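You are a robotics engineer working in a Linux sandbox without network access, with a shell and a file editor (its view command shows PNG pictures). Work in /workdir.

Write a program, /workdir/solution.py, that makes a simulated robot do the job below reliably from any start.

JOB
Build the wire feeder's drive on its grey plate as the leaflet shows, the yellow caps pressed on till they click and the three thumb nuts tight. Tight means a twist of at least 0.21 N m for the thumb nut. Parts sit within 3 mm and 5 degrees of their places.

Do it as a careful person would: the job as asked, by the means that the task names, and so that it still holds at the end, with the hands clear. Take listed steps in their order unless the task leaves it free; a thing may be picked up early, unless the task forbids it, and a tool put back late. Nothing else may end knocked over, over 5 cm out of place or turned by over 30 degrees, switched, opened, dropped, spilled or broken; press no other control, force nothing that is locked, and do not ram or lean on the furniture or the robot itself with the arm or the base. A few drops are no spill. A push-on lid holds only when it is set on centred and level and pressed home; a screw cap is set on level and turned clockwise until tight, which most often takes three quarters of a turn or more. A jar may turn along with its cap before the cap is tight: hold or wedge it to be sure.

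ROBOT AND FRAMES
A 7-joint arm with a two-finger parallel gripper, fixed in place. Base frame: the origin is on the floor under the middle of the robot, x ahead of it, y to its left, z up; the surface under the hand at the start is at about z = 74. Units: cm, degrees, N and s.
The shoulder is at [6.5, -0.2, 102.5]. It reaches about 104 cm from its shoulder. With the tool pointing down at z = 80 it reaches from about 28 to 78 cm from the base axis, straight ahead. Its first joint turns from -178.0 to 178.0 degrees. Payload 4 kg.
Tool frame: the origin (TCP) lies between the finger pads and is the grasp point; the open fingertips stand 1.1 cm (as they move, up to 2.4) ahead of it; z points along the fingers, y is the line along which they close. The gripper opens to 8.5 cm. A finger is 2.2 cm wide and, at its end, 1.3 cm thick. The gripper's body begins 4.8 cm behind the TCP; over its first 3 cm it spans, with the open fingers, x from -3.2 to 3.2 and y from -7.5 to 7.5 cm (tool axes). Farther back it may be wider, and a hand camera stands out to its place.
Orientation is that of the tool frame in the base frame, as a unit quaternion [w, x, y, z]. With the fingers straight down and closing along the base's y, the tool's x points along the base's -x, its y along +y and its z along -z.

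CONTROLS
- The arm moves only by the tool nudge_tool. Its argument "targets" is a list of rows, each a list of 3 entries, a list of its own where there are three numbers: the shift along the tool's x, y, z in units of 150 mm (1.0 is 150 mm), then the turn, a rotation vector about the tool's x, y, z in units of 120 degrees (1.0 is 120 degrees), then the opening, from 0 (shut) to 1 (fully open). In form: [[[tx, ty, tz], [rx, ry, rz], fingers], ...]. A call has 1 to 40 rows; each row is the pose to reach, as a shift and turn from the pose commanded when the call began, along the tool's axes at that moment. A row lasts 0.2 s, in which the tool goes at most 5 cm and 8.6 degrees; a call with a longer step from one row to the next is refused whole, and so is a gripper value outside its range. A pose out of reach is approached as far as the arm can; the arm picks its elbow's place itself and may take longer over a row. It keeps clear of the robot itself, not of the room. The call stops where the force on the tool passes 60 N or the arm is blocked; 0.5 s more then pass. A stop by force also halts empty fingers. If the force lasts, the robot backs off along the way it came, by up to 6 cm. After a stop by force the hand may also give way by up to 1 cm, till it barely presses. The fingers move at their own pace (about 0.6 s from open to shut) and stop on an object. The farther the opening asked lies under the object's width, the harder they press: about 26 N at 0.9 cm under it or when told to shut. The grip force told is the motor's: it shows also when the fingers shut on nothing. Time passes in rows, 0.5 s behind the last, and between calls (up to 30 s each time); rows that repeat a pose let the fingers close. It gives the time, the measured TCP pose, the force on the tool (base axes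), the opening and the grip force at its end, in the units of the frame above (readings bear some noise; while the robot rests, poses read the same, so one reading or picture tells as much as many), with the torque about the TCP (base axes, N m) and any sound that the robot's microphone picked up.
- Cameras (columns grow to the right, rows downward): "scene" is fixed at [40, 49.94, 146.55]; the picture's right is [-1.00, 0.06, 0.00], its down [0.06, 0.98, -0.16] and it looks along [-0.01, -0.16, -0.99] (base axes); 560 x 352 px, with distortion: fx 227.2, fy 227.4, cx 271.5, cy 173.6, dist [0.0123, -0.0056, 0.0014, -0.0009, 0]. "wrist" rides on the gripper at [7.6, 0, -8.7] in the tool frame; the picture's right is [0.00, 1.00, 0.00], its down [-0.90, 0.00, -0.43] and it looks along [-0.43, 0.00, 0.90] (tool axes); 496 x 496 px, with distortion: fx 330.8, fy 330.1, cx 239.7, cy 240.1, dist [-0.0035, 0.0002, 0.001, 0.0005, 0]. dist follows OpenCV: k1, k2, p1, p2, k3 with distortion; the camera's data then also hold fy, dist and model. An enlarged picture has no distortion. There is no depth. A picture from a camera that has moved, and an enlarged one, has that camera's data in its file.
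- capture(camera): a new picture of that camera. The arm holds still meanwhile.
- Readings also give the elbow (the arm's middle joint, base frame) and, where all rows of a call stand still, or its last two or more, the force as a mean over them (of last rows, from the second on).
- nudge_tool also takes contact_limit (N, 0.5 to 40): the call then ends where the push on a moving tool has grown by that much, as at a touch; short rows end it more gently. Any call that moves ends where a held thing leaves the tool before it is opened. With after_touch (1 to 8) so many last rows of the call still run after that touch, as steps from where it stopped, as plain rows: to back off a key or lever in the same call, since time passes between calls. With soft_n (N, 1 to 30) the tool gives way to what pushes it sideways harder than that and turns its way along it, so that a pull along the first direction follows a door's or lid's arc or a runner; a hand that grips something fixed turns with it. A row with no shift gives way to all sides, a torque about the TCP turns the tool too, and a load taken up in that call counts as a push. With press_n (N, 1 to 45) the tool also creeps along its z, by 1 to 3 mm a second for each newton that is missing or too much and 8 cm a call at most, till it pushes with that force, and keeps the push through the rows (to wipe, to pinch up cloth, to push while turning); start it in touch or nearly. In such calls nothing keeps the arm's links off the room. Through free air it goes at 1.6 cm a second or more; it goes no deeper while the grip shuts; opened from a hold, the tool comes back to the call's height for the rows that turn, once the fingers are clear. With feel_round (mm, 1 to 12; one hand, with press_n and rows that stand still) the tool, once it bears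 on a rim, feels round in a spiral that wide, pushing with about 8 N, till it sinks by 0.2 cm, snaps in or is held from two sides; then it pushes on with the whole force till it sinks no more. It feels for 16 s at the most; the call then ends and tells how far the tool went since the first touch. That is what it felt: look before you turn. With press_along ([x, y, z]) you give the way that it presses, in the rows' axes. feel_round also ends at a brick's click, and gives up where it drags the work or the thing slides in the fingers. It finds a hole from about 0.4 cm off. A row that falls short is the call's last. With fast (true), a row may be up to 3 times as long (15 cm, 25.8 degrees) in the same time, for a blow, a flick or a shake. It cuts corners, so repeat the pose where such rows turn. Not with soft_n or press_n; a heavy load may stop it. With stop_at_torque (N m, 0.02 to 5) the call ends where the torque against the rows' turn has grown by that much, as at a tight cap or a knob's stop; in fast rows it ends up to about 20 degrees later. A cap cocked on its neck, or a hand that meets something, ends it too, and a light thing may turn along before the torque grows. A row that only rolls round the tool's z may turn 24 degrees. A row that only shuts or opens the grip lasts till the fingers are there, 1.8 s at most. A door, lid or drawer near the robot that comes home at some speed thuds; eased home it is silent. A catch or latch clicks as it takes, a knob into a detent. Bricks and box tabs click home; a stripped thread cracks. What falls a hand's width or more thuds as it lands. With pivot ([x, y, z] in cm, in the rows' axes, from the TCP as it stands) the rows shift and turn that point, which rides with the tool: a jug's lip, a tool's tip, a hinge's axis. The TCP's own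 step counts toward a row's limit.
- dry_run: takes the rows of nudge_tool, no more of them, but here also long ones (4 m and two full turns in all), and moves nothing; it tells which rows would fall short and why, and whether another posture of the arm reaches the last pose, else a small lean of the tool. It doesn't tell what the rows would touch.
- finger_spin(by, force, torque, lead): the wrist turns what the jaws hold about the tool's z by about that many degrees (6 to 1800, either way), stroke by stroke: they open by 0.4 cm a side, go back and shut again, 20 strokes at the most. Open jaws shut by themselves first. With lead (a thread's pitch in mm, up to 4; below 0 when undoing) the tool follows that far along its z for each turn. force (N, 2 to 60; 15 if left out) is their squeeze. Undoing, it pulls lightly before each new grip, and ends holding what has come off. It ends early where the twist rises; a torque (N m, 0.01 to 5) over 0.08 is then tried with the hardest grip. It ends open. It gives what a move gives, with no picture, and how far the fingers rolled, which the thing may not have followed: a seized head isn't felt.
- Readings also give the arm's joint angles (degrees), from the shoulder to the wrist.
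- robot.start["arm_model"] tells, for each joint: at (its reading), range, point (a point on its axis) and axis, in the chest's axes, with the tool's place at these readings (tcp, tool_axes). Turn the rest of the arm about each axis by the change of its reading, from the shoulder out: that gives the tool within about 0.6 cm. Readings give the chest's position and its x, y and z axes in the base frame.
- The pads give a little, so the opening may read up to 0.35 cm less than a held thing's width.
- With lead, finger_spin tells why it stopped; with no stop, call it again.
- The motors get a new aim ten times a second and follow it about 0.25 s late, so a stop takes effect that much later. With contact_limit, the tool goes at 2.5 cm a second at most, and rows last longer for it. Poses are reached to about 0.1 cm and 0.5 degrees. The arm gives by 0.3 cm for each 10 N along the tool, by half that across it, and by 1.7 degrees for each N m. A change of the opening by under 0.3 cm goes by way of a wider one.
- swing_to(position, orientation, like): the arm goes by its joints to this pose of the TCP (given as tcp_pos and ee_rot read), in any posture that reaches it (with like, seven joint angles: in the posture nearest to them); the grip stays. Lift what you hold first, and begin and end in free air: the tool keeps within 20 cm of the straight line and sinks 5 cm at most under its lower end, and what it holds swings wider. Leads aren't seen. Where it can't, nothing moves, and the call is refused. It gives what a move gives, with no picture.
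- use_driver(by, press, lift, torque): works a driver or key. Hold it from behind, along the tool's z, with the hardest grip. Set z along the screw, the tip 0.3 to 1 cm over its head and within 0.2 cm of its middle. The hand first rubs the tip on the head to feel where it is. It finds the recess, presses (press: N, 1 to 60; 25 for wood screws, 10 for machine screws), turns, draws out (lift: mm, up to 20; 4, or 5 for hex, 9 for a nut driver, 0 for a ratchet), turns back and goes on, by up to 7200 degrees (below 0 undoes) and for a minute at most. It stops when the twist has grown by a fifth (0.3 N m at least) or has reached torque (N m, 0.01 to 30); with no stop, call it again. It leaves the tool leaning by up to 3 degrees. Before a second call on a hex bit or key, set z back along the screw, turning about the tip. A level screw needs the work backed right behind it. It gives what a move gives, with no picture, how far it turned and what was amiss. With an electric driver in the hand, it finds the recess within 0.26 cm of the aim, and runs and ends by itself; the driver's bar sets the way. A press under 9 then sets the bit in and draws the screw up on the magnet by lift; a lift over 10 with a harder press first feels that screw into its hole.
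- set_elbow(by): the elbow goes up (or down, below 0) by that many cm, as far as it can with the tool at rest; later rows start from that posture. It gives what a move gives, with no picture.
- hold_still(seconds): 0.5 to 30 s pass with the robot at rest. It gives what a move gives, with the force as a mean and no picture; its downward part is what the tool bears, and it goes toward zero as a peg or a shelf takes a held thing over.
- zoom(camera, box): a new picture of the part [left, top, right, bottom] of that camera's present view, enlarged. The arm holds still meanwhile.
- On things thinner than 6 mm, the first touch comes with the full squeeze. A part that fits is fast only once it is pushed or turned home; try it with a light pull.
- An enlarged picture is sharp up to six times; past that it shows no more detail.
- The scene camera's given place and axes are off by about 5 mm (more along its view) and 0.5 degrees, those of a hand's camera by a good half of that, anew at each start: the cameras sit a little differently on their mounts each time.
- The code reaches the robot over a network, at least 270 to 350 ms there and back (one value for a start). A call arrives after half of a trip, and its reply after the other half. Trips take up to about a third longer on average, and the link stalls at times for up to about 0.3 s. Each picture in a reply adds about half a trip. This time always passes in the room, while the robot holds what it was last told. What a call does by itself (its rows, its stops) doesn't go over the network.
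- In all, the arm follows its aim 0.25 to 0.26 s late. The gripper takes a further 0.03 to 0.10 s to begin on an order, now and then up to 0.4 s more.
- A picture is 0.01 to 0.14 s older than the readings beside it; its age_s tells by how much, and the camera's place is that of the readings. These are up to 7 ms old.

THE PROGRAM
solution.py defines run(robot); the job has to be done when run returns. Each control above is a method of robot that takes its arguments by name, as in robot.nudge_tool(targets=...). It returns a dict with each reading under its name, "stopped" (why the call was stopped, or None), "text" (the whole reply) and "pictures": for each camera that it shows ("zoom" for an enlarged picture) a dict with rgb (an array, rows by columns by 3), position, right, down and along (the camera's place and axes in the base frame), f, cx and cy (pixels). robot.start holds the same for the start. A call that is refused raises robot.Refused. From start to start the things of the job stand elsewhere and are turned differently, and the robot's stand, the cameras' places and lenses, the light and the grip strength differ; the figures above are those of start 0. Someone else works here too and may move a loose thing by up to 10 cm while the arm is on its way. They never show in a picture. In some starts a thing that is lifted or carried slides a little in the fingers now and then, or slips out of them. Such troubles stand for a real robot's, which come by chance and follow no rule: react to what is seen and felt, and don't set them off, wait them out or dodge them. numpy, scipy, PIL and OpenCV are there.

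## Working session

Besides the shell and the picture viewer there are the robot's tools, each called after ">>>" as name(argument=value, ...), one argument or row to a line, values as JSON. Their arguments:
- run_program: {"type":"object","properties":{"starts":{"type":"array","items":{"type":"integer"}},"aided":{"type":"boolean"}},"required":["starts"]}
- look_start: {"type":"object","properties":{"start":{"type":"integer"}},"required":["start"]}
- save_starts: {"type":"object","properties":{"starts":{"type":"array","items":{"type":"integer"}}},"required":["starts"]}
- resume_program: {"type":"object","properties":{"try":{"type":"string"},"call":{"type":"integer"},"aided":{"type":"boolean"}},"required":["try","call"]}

Start 0 reads:
time: 0.0
tcp_pos: [24.22, 39.07, 108.13]
ee_rot: [0.0, 0.0, 1.0, 0.0]
ft_force: [0.9, 1.0, -0.7]
moment: [-0.01, -0.02, 0.01]
width: 8.53
finger_force: 0.1
joint angles: [63.1, 16.5, -2.4, 80.4, 0.7, 83.1, 114.5]
elbow: [12.0, 10.37, 142.74]
chest position: [0.0, 0.01, 102.47]
chest axes: [[1.0, 0.0, 0.0], [0.0, 1.0, 0.0], [0.0, 0.0, 1.0]]
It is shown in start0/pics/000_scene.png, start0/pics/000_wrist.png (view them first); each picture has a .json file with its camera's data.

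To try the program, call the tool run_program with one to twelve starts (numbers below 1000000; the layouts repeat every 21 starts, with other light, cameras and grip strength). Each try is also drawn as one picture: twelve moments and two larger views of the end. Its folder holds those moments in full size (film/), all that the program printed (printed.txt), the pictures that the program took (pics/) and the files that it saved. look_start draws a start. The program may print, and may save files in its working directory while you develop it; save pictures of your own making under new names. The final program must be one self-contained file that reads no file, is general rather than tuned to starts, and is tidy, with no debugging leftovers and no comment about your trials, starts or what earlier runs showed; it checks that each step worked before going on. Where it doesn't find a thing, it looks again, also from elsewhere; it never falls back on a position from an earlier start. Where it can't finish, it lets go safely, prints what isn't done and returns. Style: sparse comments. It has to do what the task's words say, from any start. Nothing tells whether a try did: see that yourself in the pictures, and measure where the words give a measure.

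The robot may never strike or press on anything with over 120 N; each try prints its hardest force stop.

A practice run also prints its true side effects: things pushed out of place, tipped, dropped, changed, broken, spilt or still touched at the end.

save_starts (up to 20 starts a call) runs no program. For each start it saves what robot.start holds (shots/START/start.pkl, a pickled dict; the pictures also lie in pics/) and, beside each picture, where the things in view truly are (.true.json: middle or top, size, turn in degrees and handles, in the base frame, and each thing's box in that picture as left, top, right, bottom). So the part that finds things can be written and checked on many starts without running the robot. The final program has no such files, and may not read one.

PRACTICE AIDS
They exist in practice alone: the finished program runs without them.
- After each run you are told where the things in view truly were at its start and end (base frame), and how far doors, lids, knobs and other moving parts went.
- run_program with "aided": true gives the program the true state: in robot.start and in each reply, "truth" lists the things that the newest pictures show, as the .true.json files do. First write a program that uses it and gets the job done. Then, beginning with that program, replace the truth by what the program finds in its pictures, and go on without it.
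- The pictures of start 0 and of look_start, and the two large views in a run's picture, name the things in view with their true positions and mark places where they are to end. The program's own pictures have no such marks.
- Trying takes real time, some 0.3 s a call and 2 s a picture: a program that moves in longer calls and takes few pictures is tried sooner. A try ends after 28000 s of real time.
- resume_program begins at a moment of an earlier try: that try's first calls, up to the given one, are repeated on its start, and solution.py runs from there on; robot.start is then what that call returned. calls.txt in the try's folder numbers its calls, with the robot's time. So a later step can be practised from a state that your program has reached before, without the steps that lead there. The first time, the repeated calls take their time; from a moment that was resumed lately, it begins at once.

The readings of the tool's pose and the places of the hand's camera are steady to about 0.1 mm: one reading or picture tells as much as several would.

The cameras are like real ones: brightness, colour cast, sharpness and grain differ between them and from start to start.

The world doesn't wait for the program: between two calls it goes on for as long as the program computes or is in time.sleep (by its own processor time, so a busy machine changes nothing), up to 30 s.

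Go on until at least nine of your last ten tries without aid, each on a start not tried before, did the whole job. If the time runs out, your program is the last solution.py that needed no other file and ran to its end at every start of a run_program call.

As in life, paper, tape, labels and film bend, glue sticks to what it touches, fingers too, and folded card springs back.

```bash
cd /workdir; ls -laR . | head -50; cat start0/pics/*.json
```

```text
.:
total 16
drwxr-xr-x  4 agent agent 4096 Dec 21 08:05 .
drwxr-xr-x 22 root  root  4096 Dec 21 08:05 ..
drwxr-xr-x  2 agent agent 4096 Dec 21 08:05 pics
drwxr-xr-x  3 agent agent 4096 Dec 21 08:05 start0

./pics:
total 8
drwxr-xr-x 2 agent agent 4096 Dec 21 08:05 .
drwxr-xr-x 4 agent agent 4096 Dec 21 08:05 ..

./start0:
total 12
drwxr-xr-x 3 agent agent 4096 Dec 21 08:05 .
drwxr-xr-x 4 agent agent 4096 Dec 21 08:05 ..
drwxr-xr-x 2 agent agent 4096 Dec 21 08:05 pics

./start0/pics:
total 608
drwxr-xr-x 2 agent agent   4096 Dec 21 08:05 .
drwxr-xr-x 3 agent agent   4096 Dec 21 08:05 ..
-rw-r--r-- 1 agent agent    273 Jan  1  1970 000_scene.json
-rw-r--r-- 1 agent agent 274892 Jan  1  1970 000_scene.png
-rw-r--r-- 1 agent agent    270 Jan  1  1970 000_wrist.json
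-rw-r--r-- 1 agent agent 325214 Jan  1  1970 000_wrist.png
{"position": [40.0, 49.94, 146.55], "right": [-0.9983, 0.0579, 0.0], "down": [0.0571, 0.9848, -0.164], "along": [-0.0095, -0.1638, -0.9865], "f": 227.2, "cx": 271.5, "cy": 173.6, "fy": 227.4, "dist": [0.0123, -0.0056, 0.0014, -0.0009, 0], "model": "radial", "age_s": 0.118}{"position": [16.58, 39.02, 116.72], "right": [-0.0008, 1.0, 0.0007], "down": [0.9021, 0.0004, 0.4316], "along": [0.4316, 0.0009, -0.9021], "f": 330.8, "cx": 239.7, "cy": 240.1, "fy": 330.1, "dist": [-0.0035, 0.0002, 0.001, 0.0005, 0], "model": "radial", "age_s": 0.136}
```

View /workdir/start0/pics/000_scene.png

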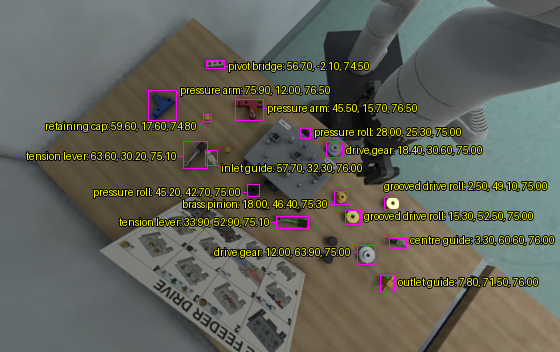

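View /workdir/start0/pics/000_wrist.png

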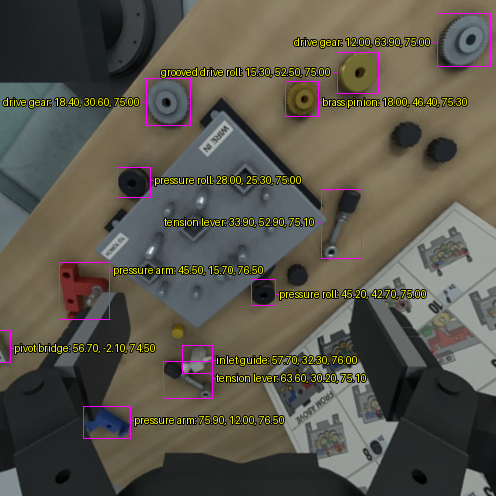

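>>> save_starts(
  starts=[0,1,2,3,4,5,6,7,8,9,10,11,12,13,14,15,16,17,18,19],
)

```text
shots/0: start.pkl, pics/000_scene.true.json, pics/000_wrist.true.json
shots/1: start.pkl, pics/000_scene.true.json, pics/000_wrist.true.json
shots/2: start.pkl, pics/000_scene.true.json, pics/000_wrist.true.json
shots/3: start.pkl, pics/000_scene.true.json, pics/000_wrist.true.json
shots/4: start.pkl, pics/000_scene.true.json, pics/000_wrist.true.json
shots/5: start.pkl, pics/000_scene.true.json, pics/000_wrist.true.json
shots/6: start.pkl, pics/000_scene.true.json, pics/000_wrist.true.json
shots/7: start.pkl, pics/000_scene.true.json, pics/000_wrist.true.json
shots/8: start.pkl, pics/000_scene.true.json, pics/000_wrist.true.json
shots/9: start.pkl, pics/000_scene.true.json, pics/000_wrist.true.json
shots/10: start.pkl, pics/000_scene.true.json, pics/000_wrist.true.json
shots/11: start.pkl, pics/000_scene.true.json, pics/000_wrist.true.json
shots/12: start.pkl, pics/000_scene.true.json, pics/000_wrist.true.json
shots/13: start.pkl, pics/000_scene.true.json, pics/000_wrist.true.json
shots/14: start.pkl, pics/000_scene.true.json, pics/000_wrist.true.json
shots/15: start.pkl, pics/000_scene.true.json, pics/000_wrist.true.json
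shots/16: start.pkl, pics/000_scene.true.json, pics/000_wrist.true.json
shots/17: start.pkl, pics/000_scene.true.json, pics/000_wrist.true.json
shots/18: start.pkl, pics/000_scene.true.json, pics/000_wrist.true.json
shots/19: start.pkl, pics/000_scene.true.json, pics/000_wrist.true.json
```

>>> look_start(
  start=1,
)

```text
time: 0.0
tcp_pos: [4.56, 37.37, 108.02]
ee_rot: [0.0, 0.0, 1.0, 0.0]
ft_force: [-0.4, -0.1, 0.1]
moment: [0.0, 0.03, -0.02]
width: 8.53
finger_force: 0.1
joint angles: [91.5, 8.7, -0.6, 90.6, 0.1, 80.7, 87.9]
elbow: [6.46, 6.33, 143.85]
chest position: [0.01, 0.01, 102.48]
chest axes: [[1.0, -0.0002, 0.0], [0.0002, 1.0, 0.0], [0.0, 0.0, 1.0]]
pictures: runs/002_start1/pics/000_scene.png, runs/002_start1/pics/000_wrist.png
```

```bash
cd /workdir; cat shots/0/pics/000_scene.true.json; echo; cat shots/0/pics/000_wrist.true.json; echo; python3 -c "
import pickle
d=pickle.load(open('shots/0/start.pkl','rb'))
for k,v in d.items():
    if k=='pictures':
        for c,p in v.items(): print(c,{a:(b if a!='rgb' else b.shape) for a,b in p.items()})
    else: print(k,v)
"; nproc; free -g; python3 -c "import cv2,scipy,numpy,sys;print(cv2.__version__,scipy.__version__,numpy.__version__,sys.version)"; pip list 2>/dev/null
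```

```text
{"time_s": 0.0, "things": [{"name": "brass pinion", "centre": [18.0, 46.4, 75.3], "size": [3.5, 3.5, 2.6], "yaw": 135.0, "tilt": 0, "foot_top_z": [74.0, 76.6], "box": [334, 191, 347, 204]}, {"name": "drive gear", "centre": [18.4, 30.6, 75.0], "size": [4.7, 4.7, 2.0], "yaw": -48.0, "tilt": 0, "foot_top_z": [74.0, 76.0], "box": [326, 141, 342, 157]}, {"name": "grooved drive roll", "centre": [15.3, 52.5, 75.0], "size": [4.0, 4.0, 2.0], "yaw": 62.0, "tilt": 0, "foot_top_z": [74.0, 76.0], "box": [345, 210, 360, 224]}, {"name": "drive gear", "centre": [12.0, 63.9, 75.0], "size": [4.7, 4.7, 2.0], "yaw": 81.0, "tilt": 0, "foot_top_z": [74.0, 76.0], "box": [357, 245, 375, 264]}, {"name": "grooved drive roll", "centre": [2.5, 49.1, 75.0], "size": [4.0, 4.0, 2.0], "yaw": 180.0, "tilt": 0, "foot_top_z": [74.0, 76.0], "box": [384, 197, 399, 209]}, {"name": "inlet guide", "centre": [57.7, 32.3, 76.0], "size": [5.0, 1.8, 4.0], "yaw": 118.0, "tilt": 0, "foot_top_z": [74.0, 78.0], "box": [205, 150, 217, 165]}, {"name": "centre guide", "centre": [3.3, 60.6, 76.0], "size": [5.2, 1.6, 4.0], "yaw": -34.0, "tilt": 0, "foot_top_z": [74.0, 78.0], "box": [389, 238, 406, 248]}, {"name": "outlet guide", "centre": [7.8, 71.5, 76.0], "size": [5.4, 1.6, 4.0], "yaw": 44.0, "tilt": 0, "foot_top_z": [74.0, 78.0], "box": [380, 275, 394, 291]}, {"name": "pressure arm", "centre": [45.5, 15.7, 76.5], "size": [9.3, 6.4, 5.0], "yaw": 175.0, "tilt": 0, "foot_top_z": [74.0, 79.0], "box": [235, 99, 263, 120]}, {"name": "pressure roll", "centre": [28.0, 25.3, 75.0], "size": [3.6, 3.6, 2.0], "yaw": 148.0, "tilt": 0, "foot_top_z": [74.0, 76.0], "box": [300, 128, 310, 138]}, {"name": "tension lever", "centre": [33.9, 52.9, 75.1], "size": [2.2, 9.7, 2.2], "yaw": 76.0, "tilt": 0, "foot_top_z": [74.0, 76.2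], "box": [276, 216, 308, 228]}, {"name": "pressure arm", "centre": [75.9, 12.0, 76.5], "size": [9.3, 6.4, 5.0], "yaw": 43.0, "tilt": 0, "foot_top_z": [74.0, 79.0], "box": [148, 90, 176, 120]}, {"name": "pressure roll", "centre": [45.2, 42.7, 75.0], "size": [3.6, 3.6, 2.0], "yaw": 158.0, "tilt": 0, "foot_top_z": [74.0, 76.0], "box": [247, 184, 259, 196]}, {"name": "tension lever", "centre": [63.6, 30.2, 75.1], "size": [2.2, 9.7, 2.2], "yaw": 139.0, "tilt": 0, "foot_top_z": [74.0, 76.2], "box": [183, 141, 207, 168]}, {"name": "pivot bridge", "centre": [56.7, -2.1, 74.5], "size": [6.0, 2.0, 1.1], "yaw": 3.0, "tilt": 0, "foot_top_z": [74.0, 75.1], "box": [206, 60, 224, 68]}, {"name": "retaining cap", "centre": [59.6, 17.6, 74.8], "size": [1.9, 1.9, 1.6], "yaw": 67.0, "tilt": 0, "foot_top_z": [74.0, 75.6], "box": [203, 114, 211, 121]}]}
{"time_s": 0.0, "things": [{"name": "brass pinion", "centre": [18.0, 46.4, 75.3], "size": [3.5, 3.5, 2.6], "yaw": 135.0, "tilt": 0, "foot_top_z": [74.0, 76.6], "box": [285, 81, 318, 116]}, {"name": "drive gear", "centre": [18.4, 30.6, 75.0], "size": [4.7, 4.7, 2.0], "yaw": -48.0, "tilt": 0, "foot_top_z": [74.0, 76.0], "box": [146, 78, 190, 125]}, {"name": "grooved drive roll", "centre": [15.3, 52.5, 75.0], "size": [4.0, 4.0, 2.0], "yaw": 62.0, "tilt": 0, "foot_top_z": [74.0, 76.0], "box": [337, 52, 378, 93]}, {"name": "drive gear", "centre": [12.0, 63.9, 75.0], "size": [4.7, 4.7, 2.0], "yaw": 81.0, "tilt": 0, "foot_top_z": [74.0, 76.0], "box": [437, 13, 490, 66]}, {"name": "grooved drive roll", "centre": [2.5, 49.1, 75.0], "size": [4.0, 4.0, 2.0], "yaw": 180.0, "tilt": 0, "foot_top_z": [74.0, 76.0]}, {"name": "inlet guide", "centre": [57.7, 32.3, 76.0], "size": [5.0, 1.8, 4.0], "yaw": 118.0, "tilt": 0, "foot_top_z": [74.0, 78.0], "box": [182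, 345, 212, 373]}, {"name": "centre guide", "centre": [3.3, 60.6, 76.0], "size": [5.2, 1.6, 4.0], "yaw": -34.0, "tilt": 0, "foot_top_z": [74.0, 78.0]}, {"name": "outlet guide", "centre": [7.8, 71.5, 76.0], "size": [5.4, 1.6, 4.0], "yaw": 44.0, "tilt": 0, "foot_top_z": [74.0, 78.0]}, {"name": "pressure arm", "centre": [45.5, 15.7, 76.5], "size": [9.3, 6.4, 5.0], "yaw": 175.0, "tilt": 0, "foot_top_z": [74.0, 79.0], "box": [59, 262, 109, 319]}, {"name": "pressure roll", "centre": [28.0, 25.3, 75.0], "size": [3.6, 3.6, 2.0], "yaw": 148.0, "tilt": 0, "foot_top_z": [74.0, 76.0], "box": [117, 167, 150, 197]}, {"name": "tension lever", "centre": [33.9, 52.9, 75.1], "size": [2.2, 9.7, 2.2], "yaw": 76.0, "tilt": 0, "foot_top_z": [74.0, 76.2], "box": [321, 189, 361, 258]}, {"name": "pressure arm", "centre": [75.9, 12.0, 76.5], "size": [9.3, 6.4, 5.0], "yaw": 43.0, "tilt": 0, "foot_top_z": [74.0, 79.0], "box": [83, 406, 130, 438]}, {"name": "pressure roll", "centre": [45.2, 42.7, 75.0], "size": [3.6, 3.6, 2.0], "yaw": 158.0, "tilt": 0, "foot_top_z": [74.0, 76.0], "box": [251, 279, 275, 305]}, {"name": "tension lever", "centre": [63.6, 30.2, 75.1], "size": [2.2, 9.7, 2.2], "yaw": 139.0, "tilt": 0, "foot_top_z": [74.0, 76.2], "box": [163, 361, 212, 398]}, {"name": "pivot bridge", "centre": [56.7, -2.1, 74.5], "size": [6.0, 2.0, 1.1], "yaw": 3.0, "tilt": 0, "foot_top_z": [74.0, 75.1], "box": [-18, 330, 10, 362]}, {"name": "retaining cap", "centre": [59.6, 17.6, 74.8], "size": [1.9, 1.9, 1.6], "yaw": 67.0, "tilt": 0, "foot_top_z": [74.0, 75.6]}]}
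stopped None
text time: 0.0
tcp_pos: [24.22, 39.07, 108.13]
ee_rot: [0.0, 0.0, 1.0, 0.0]
ft_force: [0.9, 1.0, -0.7]
moment: [-0.01, -0.02, 0.01]
width: 8.53
finger_force: 0.1
joint angles: [63.1, 16.5, -2.4, 80.4, 0.7, 83.1, 114.5]
elbow: [12.0, 10.37, 142.74]
chest position: [0.0, 0.01, 102.47]
chest axes: [[1.0, 0.0, 0.0], [0.0, 1.0, 0.0], [0.0, 0.0, 1.0]]
time 0.0
tcp_pos [24.22, 39.07, 108.13]
ee_rot [0.0, 0.0, 1.0, 0.0]
ft_force [0.9, 1.0, -0.7]
moment [-0.01, -0.02, 0.01]
width 8.53
finger_force 0.1
joint angles [63.1, 16.5, -2.4, 80.4, 0.7, 83.1, 114.5]
elbow [12.0, 10.37, 142.74]
chest position [0.0, 0.01, 102.47]
chest axes [[1.0, 0.0, 0.0], [0.0, 1.0, 0.0], [0.0, 0.0, 1.0]]
scene {'position': array([ 40.  ,  49.94, 146.55]), 'right': array([-0.9983,  0.0579,  0.    ]), 'down': array([ 0.0571,  0.9848, -0.164 ]), 'along': array([-0.0095, -0.1638, -0.9865]), 'f': 227.2, 'cx': 271.5, 'cy': 173.6, 'fy': 227.4, 'dist': array([ 0.0123, -0.0056,  0.0014, -0.0009,  0.    ]), 'model': 'radial', 'age_s': 0.118, 'rgb': (352, 560, 3)}
wrist {'position': array([ 16.58,  39.02, 116.72]), 'right': array([-8.e-04,  1.e+00,  7.e-04]), 'down': array([9.021e-01, 4.000e-04, 4.316e-01]), 'along': array([ 4.316e-01,  9.000e-04, -9.021e-01]), 'f': 330.8, 'cx': 239.7, 'cy': 240.1, 'fy': 330.1, 'dist': array([-0.0035,  0.0002,  0.001 ,  0.0005,  0.    ]), 'model': 'radial', 'age_s': 0.136, 'rgb': (496, 496, 3)}
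arm_model {'at': [63.12, 16.52, -2.36, 80.36, 0.68, 83.13, 114.53], 'range': [[-175.0, 175.0], [-126.0, 126.0], [-175.0, 175.0], [2.0, 145.0], [-175.0, 175.0], [-117.0, 117.0], [-175.0, 175.0]], 'point': [[6.0, 0.0, -12.84], [6.48, -0.24, 0.0], [9.75, 4.8, 20.17], [11.88, 10.4, 40.35], [19.89, 29.5, 37.86], [24.24, 39.07, 36.6], [24.22, 39.08, 19.85]], 'axis': [[0.0, 0.0, 1.0], [-0.892, 0.4521, 0.0], [-0.1285, -0.2536, -0.9587], [-0.9091, 0.4164, 0.0117], [-0.4122, -0.9032, 0.1195], [-0.9097, 0.4152, 0.0], [0.0, -0.0001, 1.0]], 'slides': [False, False, False, False, False, False, False], 'tcp': [24.22, 39.08, 5.65], 'tool_axes': [[-1.0, 0.0001, 0.0], [0.0001, 1.0, 0.0001], [0.0, 0.0001, -1.0]]}
2
               total        used        free      shared  buff/cache   available
Mem:               3           0           3           0           0           3
Swap:              0           0           0
4.12.0 1.16.1 2.3.5 3.13.15 (main, Aug  5 2026, 12:25:43) [GCC 15.3.0]
```

View /workdir/runs/002_start1/pics/000_scene.png

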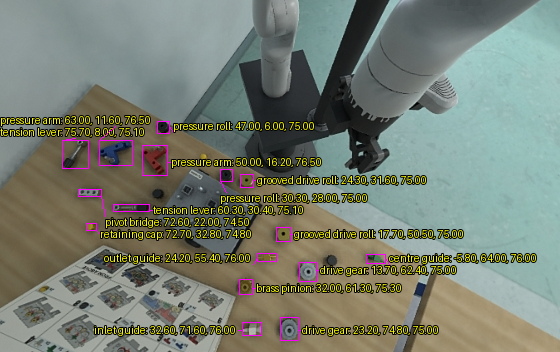

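View /workdir/runs/002_start1/pics/000_wrist.png

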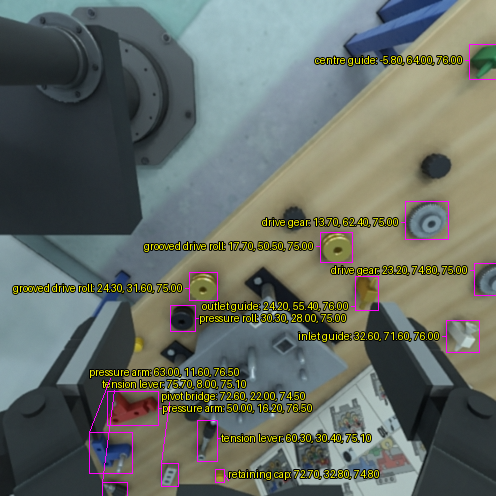

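```bash
cd /workdir; mkdir -p tmp; python3 -c "
import pickle,cv2,numpy as np
ims=[]
for s in range(20):
    d=pickle.load(open(f'shots/{s}/start.pkl','rb'))
    im=d['pictures']['scene']['rgb'].copy()
    cv2.putText(im,str(s),(5,20),0,0.7,(255,0,0),2)
    ims.append(im)
    p=d['pictures']['scene']
    print(s,d['tcp_pos'],d['ee_rot'],p['position'],p['along'],p['f'],p['rgb'].shape,d['pictures']['wrist']['f'],d['pictures']['wrist']['rgb'].shape,d['chest position'])
for k in range(2):
    rows=[np.hstack(ims[k*9+r*3:k*9+r*3+3]) for r in range(3)]
    cv2.imwrite(f'tmp/m{k}.png',np.vstack(rows)[:,:,::-1])
"
```

```text
0 [24.22, 39.07, 108.13] [0.0, 0.0, 1.0, 0.0] [ 40.    49.94 146.55] [-0.0095 -0.1638 -0.9865] 227.2 (352, 560, 3) 330.8 (496, 496, 3) [0.0, 0.01, 102.47]
1 [4.56, 37.37, 108.02] [0.0, 0.0, 1.0, 0.0] [ 21.97  49.91 146.55] [-0.0685 -0.2477 -0.9664] 228.8 (352, 560, 3) 330.8 (496, 496, 3) [0.01, 0.01, 102.48]
2 [46.38, 19.34, 106.91] [0.0, 0.0, 1.0, 0.0] [  5.18  49.98 146.59] [ 0.4957 -0.0508 -0.867 ] 227.6 (352, 560, 3) 330.8 (496, 496, 3) [0.01, 0.01, 102.46]
3 [39.55, -23.45, 112.98] [0.0, 0.0, 1.0, 0.0] [ 40.07  64.8  146.62] [ 0.1977 -0.5792 -0.7909] 218.4 (352, 560, 3) 330.8 (496, 496, 3) [-0.01, -0.0, 102.48]
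4 [33.04, 18.04, 112.95] [0.0, 0.0, 1.0, 0.0] [ 40.04  64.87 146.57] [ 0.1126 -0.3759 -0.9198] 200.5 (352, 560, 3) 330.8 (496, 496, 3) [0.01, 0.0, 102.49]
5 [29.62, 23.16, 112.59] [0.0, 0.0, 1.0, 0.0] [ 22.15  50.06 146.59] [ 0.4193  0.1549 -0.8945] 199.5 (352, 560, 3) 330.8 (496, 496, 3) [0.0, 0.01, 102.48]
6 [16.18, 43.04, 104.66] [0.0, 0.0, 1.0, 0.0] [ 39.98  64.89 130.56] [-0.064  -0.2869 -0.9558] 199.5 (352, 560, 3) 330.8 (496, 496, 3) [0.01, 0.01, 102.47]
7 [19.59, 37.4, 107.86] [0.0, 0.0, 1.0, 0.0] [  4.99  64.88 146.57] [-0.0382 -0.3555 -0.9339] 203.0 (352, 560, 3) 330.8 (496, 496, 3) [0.01, -0.0, 102.49]
8 [51.02, -18.7, 105.03] [0.0, 0.0, 1.0, 0.0] [ 22.22 -49.85 130.67] [ 0.6173  0.4167 -0.6673] 258.0 (352, 560, 3) 330.8 (496, 496, 3) [0.01, -0.01, 102.48]
9 [21.53, 36.38, 111.56] [0.0, 0.0, 1.0, 0.0] [ 39.95  49.97 146.55] [-0.1408 -0.1048 -0.9845] 239.8 (352, 560, 3) 330.8 (496, 496, 3) [0.0, 0.01, 102.49]
10 [40.22, 22.19, 110.84] [0.0, 0.0, 1.0, 0.0] [  5.07 -49.73 146.67] [ 0.199   0.7461 -0.6354] 239.3 (352, 560, 3) 330.8 (496, 496, 3) [0.01, -0.0, 102.47]
11 [40.14, 20.81, 112.21] [0.0, 0.001, 1.0, 0.0] [ 39.97  64.89 146.56] [-0.066  -0.3197 -0.9452] 199.5 (352, 560, 3) 330.8 (496, 496, 3) [0.0, -0.01, 102.5]
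12 [25.4, 27.76, 112.51] [0.0, 0.0, 1.0, 0.0] [ 39.96  64.84 146.58] [-0.1074 -0.4272 -0.8977] 240.9 (352, 560, 3) 330.8 (496, 496, 3) [0.0, -0.0, 102.48]
13 [-3.23, 43.53, 104.58] [0.0, 0.0, 1.0, 0.0] [ 39.94  64.89 146.57] [-0.1575 -0.301  -0.9405] 245.3 (352, 560, 3) 330.8 (496, 496, 3) [0.01, -0.02, 102.46]
14 [22.48, 40.12, 107.43] [0.0, 0.0, 1.0, 0.0] [ 39.98  49.97 146.55] [-0.0475 -0.0989 -0.994 ] 275.5 (352, 560, 3) 330.8 (496, 496, 3) [-0.01, -0.0, 102.48]
15 [48.39, 25.54, 105.05] [0.0, 0.0, 1.0, 0.0] [  5.25  49.97 146.65] [ 0.7003 -0.0856 -0.7087] 225.6 (352, 560, 3) 330.8 (496, 496, 3) [-0.01, 0.0, 102.46]
16 [45.38, -7.37, 109.77] [0.0, 0.0, 1.0, 0.0] [ 39.93  64.84 146.59] [-0.1993 -0.456  -0.8673] 199.5 (352, 560, 3) 330.8 (496, 496, 3) [-0.01, 0.0, 102.49]
17 [45.57, 29.61, 105.08] [0.0, 0.0, 1.0, 0.0] [  5.13  49.81 130.63] [ 0.3604 -0.5365 -0.7631] 239.4 (352, 560, 3) 330.8 (496, 496, 3) [-0.0, 0.02, 102.5]
18 [51.5, 17.4, 109.85] [0.001, 0.001, 1.0, 0.001] [  5.07  50.   130.56] [ 0.2056  0.0179 -0.9785] 199.5 (352, 560, 3) 330.8 (496, 496, 3) [-0.0, -0.02, 102.47]
19 [10.95, 35.98, 110.79] [0.0, 0.0, 1.0, 0.0] [ 22.04  49.97 146.55] [ 0.1366 -0.0884 -0.9867] 242.7 (352, 560, 3) 330.8 (496, 496, 3) [-0.02, -0.01, 102.47]
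```

View /workdir/tmp/m0.png

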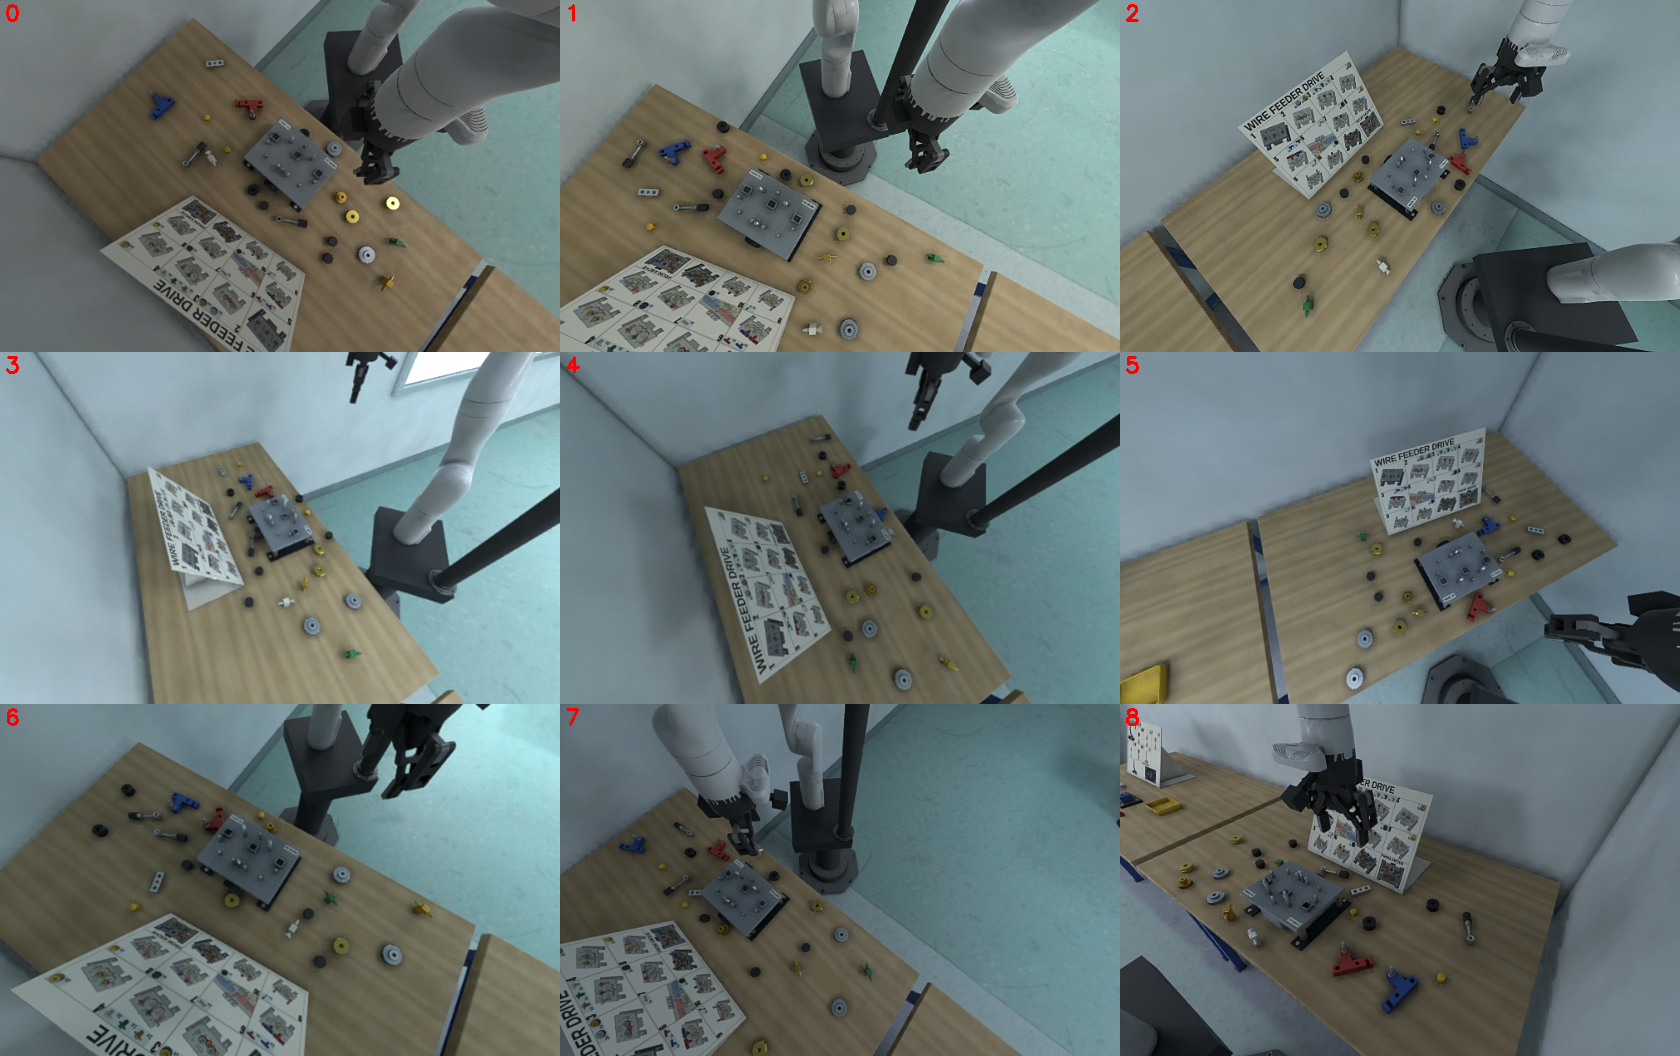

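View /workdir/tmp/m1.png

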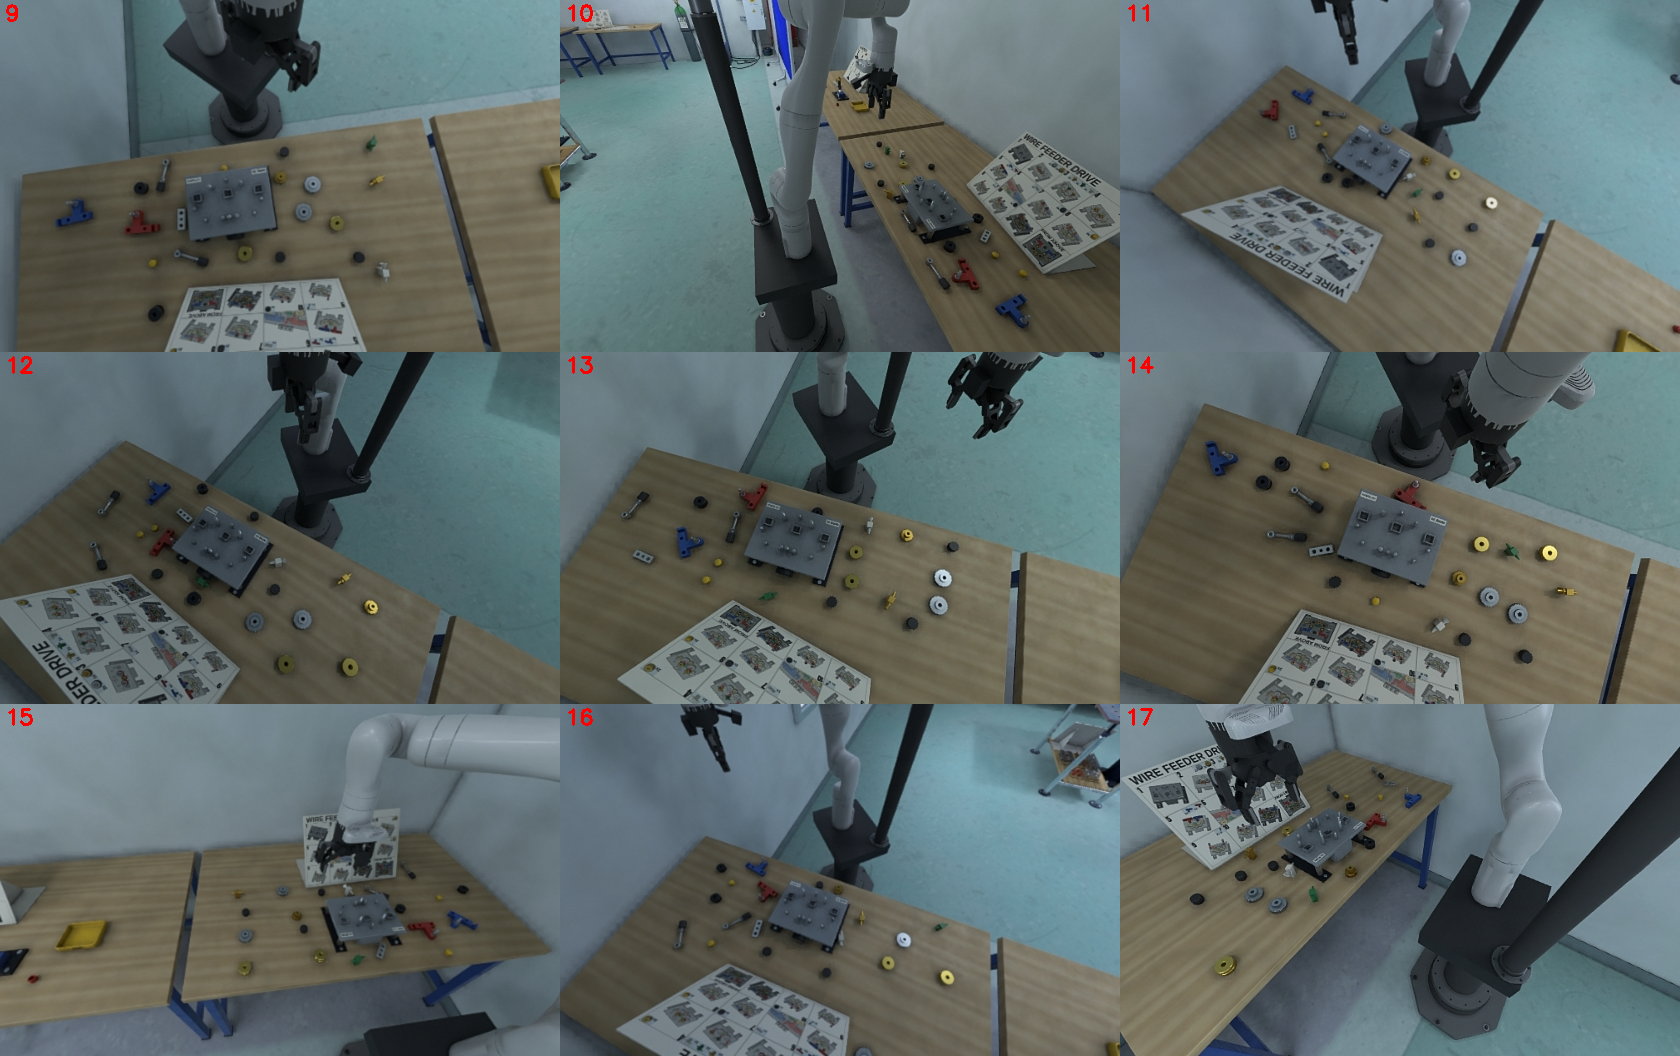

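```bash
cd /workdir; cat > base.py <<'EOF'
import numpy as np, cv2, math
from scipy.spatial.transform import Rotation as Rot

def qmat(q):
    return Rot.from_quat([q[1], q[2], q[3], q[0]]).as_matrix()
def matq(R):
    x, y, z, w = Rot.from_matrix(R).as_quat()
    return [float(w), float(x), float(y), float(z)]
def rz(a):
    return Rot.from_euler('z', a, degrees=True).as_matrix()
DOWN = np.diag([-1., 1., -1.])
def look_pose(cam, target, yaw=None):
    cam = np.array(cam, float); d = np.array(target, float) - cam; d /= np.linalg.norm(d)
    if yaw is None:
        yaw = math.degrees(math.atan2(d[1], d[0]))
    right = rz(yaw) @ np.array([0, 1., 0])
    right -= d * (right @ d); right /= np.linalg.norm(right)
    down = np.cross(d, right)
    C = np.stack([right, down, d], 1)
    Ct = np.array([[0, 1, 0], [-0.9021, 0, -0.4316], [-0.4316, 0, 0.9021]]).T
    R = C @ Ct.T
    return cam - R @ np.array([7.6, 0, -8.7]), R
EOF
cat base.py > solution.py; cat >> solution.py <<'EOF'
def run(robot):
    r = robot.zoom(camera='scene', box=[110, 40, 280, 205])
    print(r['text'])
    p, R = look_pose([38, 44, 112], [58, 58, 88])
    print(p, R)
    r = robot.swing_to(position=p.tolist(), orientation=matq(R))
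    print(r['text'])
    r = robot.capture(camera='wrist')
    print(r['text'])
EOF
python3 - <<'EOF'
import pickle,numpy as np
d=pickle.load(open('/workdir/shots/2/start.pkl','rb'))
p=d['pictures']['scene']
def back(u,v,z):
    dd=p['along']+p['right']*(u-p['cx'])/p['f']+p['down']*(v-p['cy'])/p['f']
    return p['position']+dd*(z-p['position'][2])/dd[2]
print(back(188,198,74),back(262,127,74),back(118,127,100),back(226,52,100),back(288,172,82))
EOF
```

```text
[39.93283467 75.50430644 74.        ] [69.37915191 47.38217915 74.        ] [ 50.31494238  86.64551477 100.        ] [ 80.93864988  57.80038903 100.        ] [42.15902249 40.73914215 82.        ]
```

```bash
cd /workdir; cat base.py > solution.py; cat >> solution.py <<'EOF'
def run(robot):
    c = np.array([60, 67, 87.])
    n = np.array([-0.69, -0.72, 0]) 
    p, R = look_pose(c + n * 34 + [0, 0, 26], c + [0, 0, 3])
    print(p, R)
    r = robot.swing_to(position=p.tolist(), orientation=matq(R))
    print(r['text'])
    r = robot.capture(camera='wrist')
    print(r['text'])
    for j in range(3):
        for i in range(3):
            r = robot.zoom(camera='wrist', box=[40 + i * 130, 70 + j * 110, 40 + i * 130 + 150, 70 + j * 110 + 150])
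    print(r['text'], {k: v for k, v in r['pictures']['zoom'].items() if k != 'rgb'}, r['pictures']['zoom']['rgb'].shape)
EOF
```

```text
(no output)
```

>>> run_program(
  starts=[2],
)

```text
start 2: the program ran to its end; ended at 9 s after 11 calls; force stops 0; side effects: none; picture: runs/003_start2/film.png
truly, at the start (base frame, cm): brass pinion middle [46.6, 57.0, 75.3], turned 148.0 degrees; drive gear middle [32.1, 30.8, 75.0], turned -119.0 degrees; grooved drive roll middle [23.9, 69.1, 75.0], turned -15.0 degrees; drive gear middle [35.2, 68.7, 75.0], turned -76.0 degrees; grooved drive roll middle [26.7, 52.9, 75.0], turned 14.0 degrees; inlet guide middle [15.5, 50.7, 76.0], turned 40.0 degrees; centre guide middle [8.0, 71.2, 76.0], turned 0.0 degrees; outlet guide middle [32.3, 56.8, 76.0], turned 1.0 degrees; pressure arm middle [49.0, 18.0, 76.5], turned 41.0 degrees; pressure roll middle [75.7, 20.3, 75.0], turned -62.0 degrees; tension lever middle [59.1, 26.7, 75.1], turned 60.0 degrees; pressure arm middle [59.2, 12.7, 76.5], turned -9.0 degrees; pressure roll middle [39.4, 21.6, 75.0], turned -83.0 degrees; tension lever middle [77.6, 6.2, 75.1], turned -117.0 degrees; pivot bridge middle [70.8, 35.4, 74.5], turned -81.0 degrees; retaining cap middle [70.6, 24.3, 74.8], turned 5.0 degrees
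truly, at the end (base frame, cm): brass pinion middle [46.6, 57.0, 75.3], turned 148.0 degrees; drive gear middle [32.1, 30.8, 75.0], turned -119.0 degrees; grooved drive roll middle [23.9, 69.1, 75.0], turned -15.0 degrees; drive gear middle [35.2, 68.7, 75.0], turned -76.0 degrees; grooved drive roll middle [26.7, 52.9, 75.0], turned 14.0 degrees; inlet guide middle [15.5, 50.7, 76.0], turned 40.0 degrees; centre guide middle [8.0, 71.2, 76.0], turned 0.0 degrees; outlet guide middle [32.3, 56.8, 76.0], turned 1.0 degrees; pressure arm middle [49.0, 18.0, 76.5], turned 41.0 degrees; pressure roll middle [75.7, 20.3, 75.0], turned -62.0 degrees; tension lever middle [59.1, 26.7, 75.1], turned 60.0 degrees; pressure arm middle [59.2, 12.7, 76.5], turned -9.0 degrees; pressure roll middle [39.4, 21.6, 75.0], turned -83.0 degrees; tension lever middle [77.6, 6.2, 75.1], turned -117.0 degrees; pivot bridge middle [70.8, 35.4, 74.5], turned -81.0 degrees; retaining cap middle [70.6, 24.3, 74.8], turned 5.0 degrees
[ 44.11659318  50.42601027 109.31915217] [[-5.97521572e-01 -7.21988205e-01  3.48899911e-01]
 [-6.23500771e-01  6.91905363e-01  3.64069473e-01]
 [-5.04259585e-01  7.29767924e-18 -8.63588583e-01]]
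time: 2.2
tcp_pos: [44.14, 50.45, 109.27]
ee_rot: [0.239, -0.378, 0.889, 0.101]
ft_force: [0.6, 0.4, -0.4]
moment: [-0.02, 0.03, 0.03]
width: 8.52
finger_force: 0.0
joint angles: [25.7, 32.1, -52.3, 74.2, 41.7, 59.6, 145.3]
elbow: [26.12, 8.85, 138.51]
chest position: [0.01, 0.01, 102.46]
chest axes: [[1.0, 0.0001, 0.0], [-0.0001, 1.0, 0.0], [0.0, 0.0, 1.0]]
taken
3.30 times; it has an f, cx and cy of its own {'position': array([ 36.49,  42.59, 112.87]), 'right': array([-0.7199,  0.6941,  0.0026]), 'down': array([0.3921, 0.4035, 0.8267]), 'along': array([ 0.5728,  0.5961, -0.5626]), 'f': 1091.3, 'cx': -198.3, 'cy': -164.6, 'age_s': 0.041} (496, 496, 3)
```

```bash
cd /workdir; ls runs/003_start2 runs/003_start2/*; cat runs/003_start2/calls.txt
```

```text
runs/003_start2/calls.txt
runs/003_start2/film.png
runs/003_start2/printed.txt
runs/003_start2/solution.py

runs/003_start2:
calls.txt
film
film.png
pics
printed.txt
solution.py

runs/003_start2/film:
00_0s.png
01_0s.png
02_0s.png
03_6s.png
04_6s.png
05_6s.png
06_6s.png
07_6s.png
08_6s.png
09_9s.png
10_9s.png
11_9s.png

runs/003_start2/pics:
000_scene.json
000_scene.png
000_wrist.json
000_wrist.png
002_wrist.json
002_wrist.png
003_zoom.json
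003_zoom.png
004_zoom.json
004_zoom.png
005_zoom.json
005_zoom.png
006_zoom.json
006_zoom.png
008_zoom.json
008_zoom.png
009_zoom.json
009_zoom.png
010_zoom.json
010_zoom.png
011_zoom.json
011_zoom.png
012_zoom.json
012_zoom.png
1 2.2 s swing_to
2 2.7 s capture
3 3.3 s zoom
4 3.9 s zoom
5 4.6 s zoom
6 5.2 s zoom
7 5.7 s zoom
8 6.3 s zoom
9 6.8 s zoom
10 7.6 s zoom
11 8.2 s zoom
```

View /workdir/runs/003_start2/film.png

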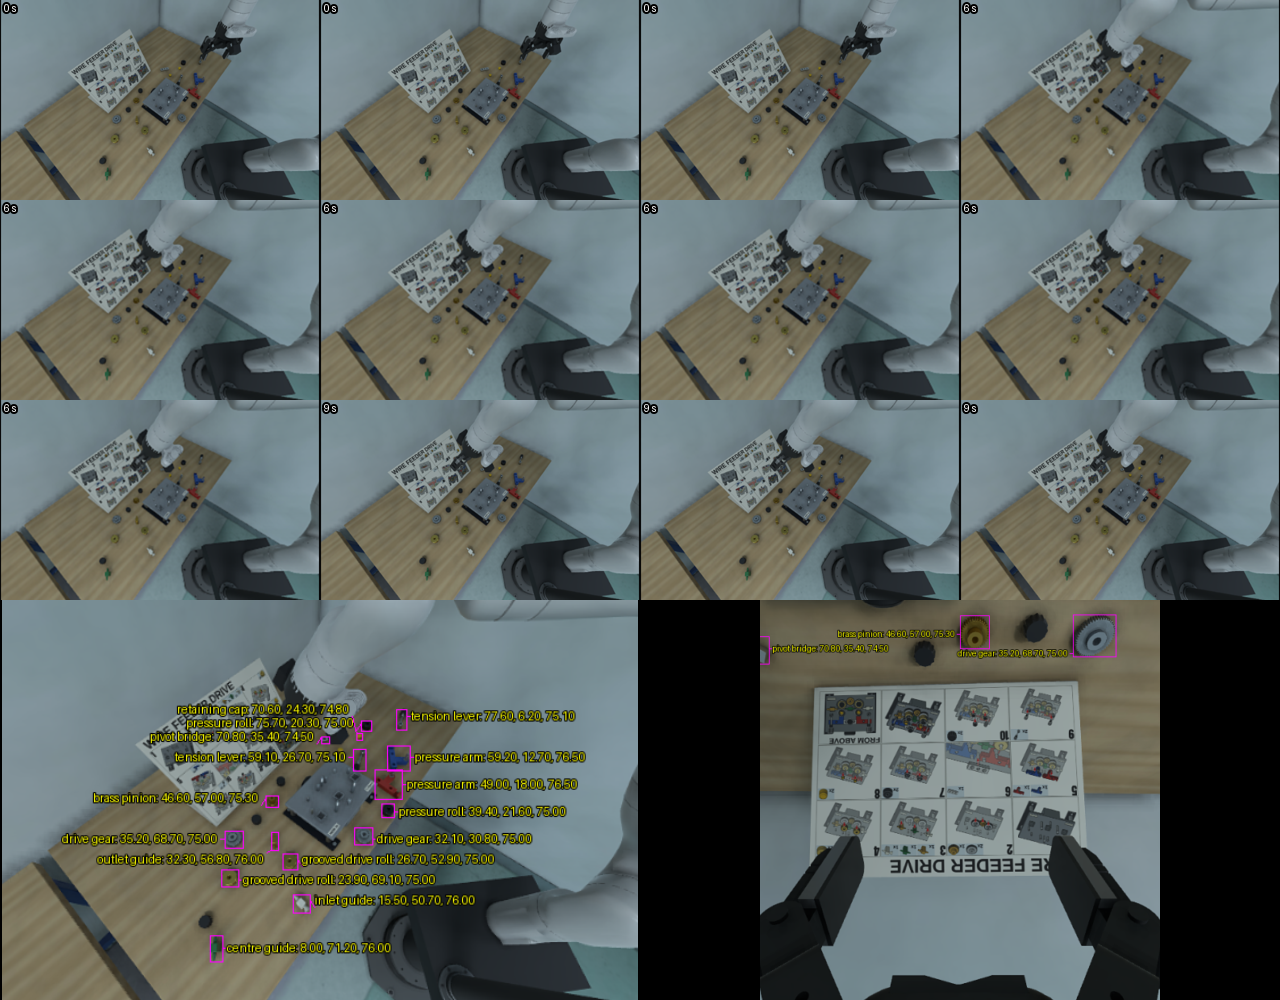

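```bash
cd /workdir; cat base.py > solution.py; cat >> solution.py <<'EOF'
def run(robot):
    c = np.array([60, 67, 87.])
    n = np.array([-0.69, -0.72, 0]) 
    p, R = look_pose(c + n * 34 + [0, 0, 26], c + [0, 0, 3])
    r = robot.swing_to(position=p.tolist(), orientation=matq(R))
    r = robot.capture(camera='wrist')
    ims = []
    for j in range(3):
        for i in range(4):
            cx = 355 - i * 80; cy = 285 - j * 73
            r = robot.zoom(camera='wrist', box=[cx - 45, cy - 45, cx + 45, cy + 45])
            im = r['pictures']['zoom']['rgb'][::-1, ::-1, ::-1]
            ims.append(im)
    for j in range(3):
        cv2.imwrite(f'leaf{j}.png', cv2.resize(np.vstack([np.hstack(ims[j*4:j*4+2]), np.hstack(ims[j*4+2:j*4+4])]), None, fx=1.5, fy=1.5, interpolation=cv2.INTER_CUBIC))
EOF
```

```text
(no output)
```

>>> run_program(
  starts=[2],
)

```text
start 2: the program ran to its end; ended at 10 s after 14 calls; force stops 0; side effects: none; picture: runs/004_start2/film.png
truly, at the start (base frame, cm): brass pinion middle [46.6, 57.0, 75.3], turned 148.0 degrees; drive gear middle [32.1, 30.8, 75.0], turned -119.0 degrees; grooved drive roll middle [23.9, 69.1, 75.0], turned -15.0 degrees; drive gear middle [35.2, 68.7, 75.0], turned -76.0 degrees; grooved drive roll middle [26.7, 52.9, 75.0], turned 14.0 degrees; inlet guide middle [15.5, 50.7, 76.0], turned 40.0 degrees; centre guide middle [8.0, 71.2, 76.0], turned 0.0 degrees; outlet guide middle [32.3, 56.8, 76.0], turned 1.0 degrees; pressure arm middle [49.0, 18.0, 76.5], turned 41.0 degrees; pressure roll middle [75.7, 20.3, 75.0], turned -62.0 degrees; tension lever middle [59.1, 26.7, 75.1], turned 60.0 degrees; pressure arm middle [59.2, 12.7, 76.5], turned -9.0 degrees; pressure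 roll middle [39.4, 21.6, 75.0], turned -83.0 degrees; tension lever middle [77.6, 6.2, 75.1], turned -117.0 degrees; pivot bridge middle [70.8, 35.4, 74.5], turned -81.0 degrees; retaining cap middle [70.6, 24.3, 74.8], turned 5.0 degrees
truly, at the end (base frame, cm): brass pinion middle [46.6, 57.0, 75.3], turned 148.0 degrees; drive gear middle [32.1, 30.8, 75.0], turned -119.0 degrees; grooved drive roll middle [23.9, 69.1, 75.0], turned -15.0 degrees; drive gear middle [35.2, 68.7, 75.0], turned -76.0 degrees; grooved drive roll middle [26.7, 52.9, 75.0], turned 14.0 degrees; inlet guide middle [15.5, 50.7, 76.0], turned 40.0 degrees; centre guide middle [8.0, 71.2, 76.0], turned 0.0 degrees; outlet guide middle [32.3, 56.8, 76.0], turned 1.0 degrees; pressure arm middle [49.0, 18.0, 76.5], turned 41.0 degrees; pressure roll middle [75.7, 20.3, 75.0], turned -62.0 degrees; tension lever middle [59.1, 26.7, 75.1], turned 60.0 degrees; pressure arm middle [59.2, 12.7, 76.5], turned -9.0 degrees; pressure roll middle [39.4, 21.6, 75.0], turned -83.0 degrees; tension lever middle [77.6, 6.2, 75.1], turned -117.0 degrees; pivot bridge middle [70.8, 35.4, 74.5], turned -81.0 degrees; retaining cap middle [70.6, 24.3, 74.8], turned 5.0 degrees
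```

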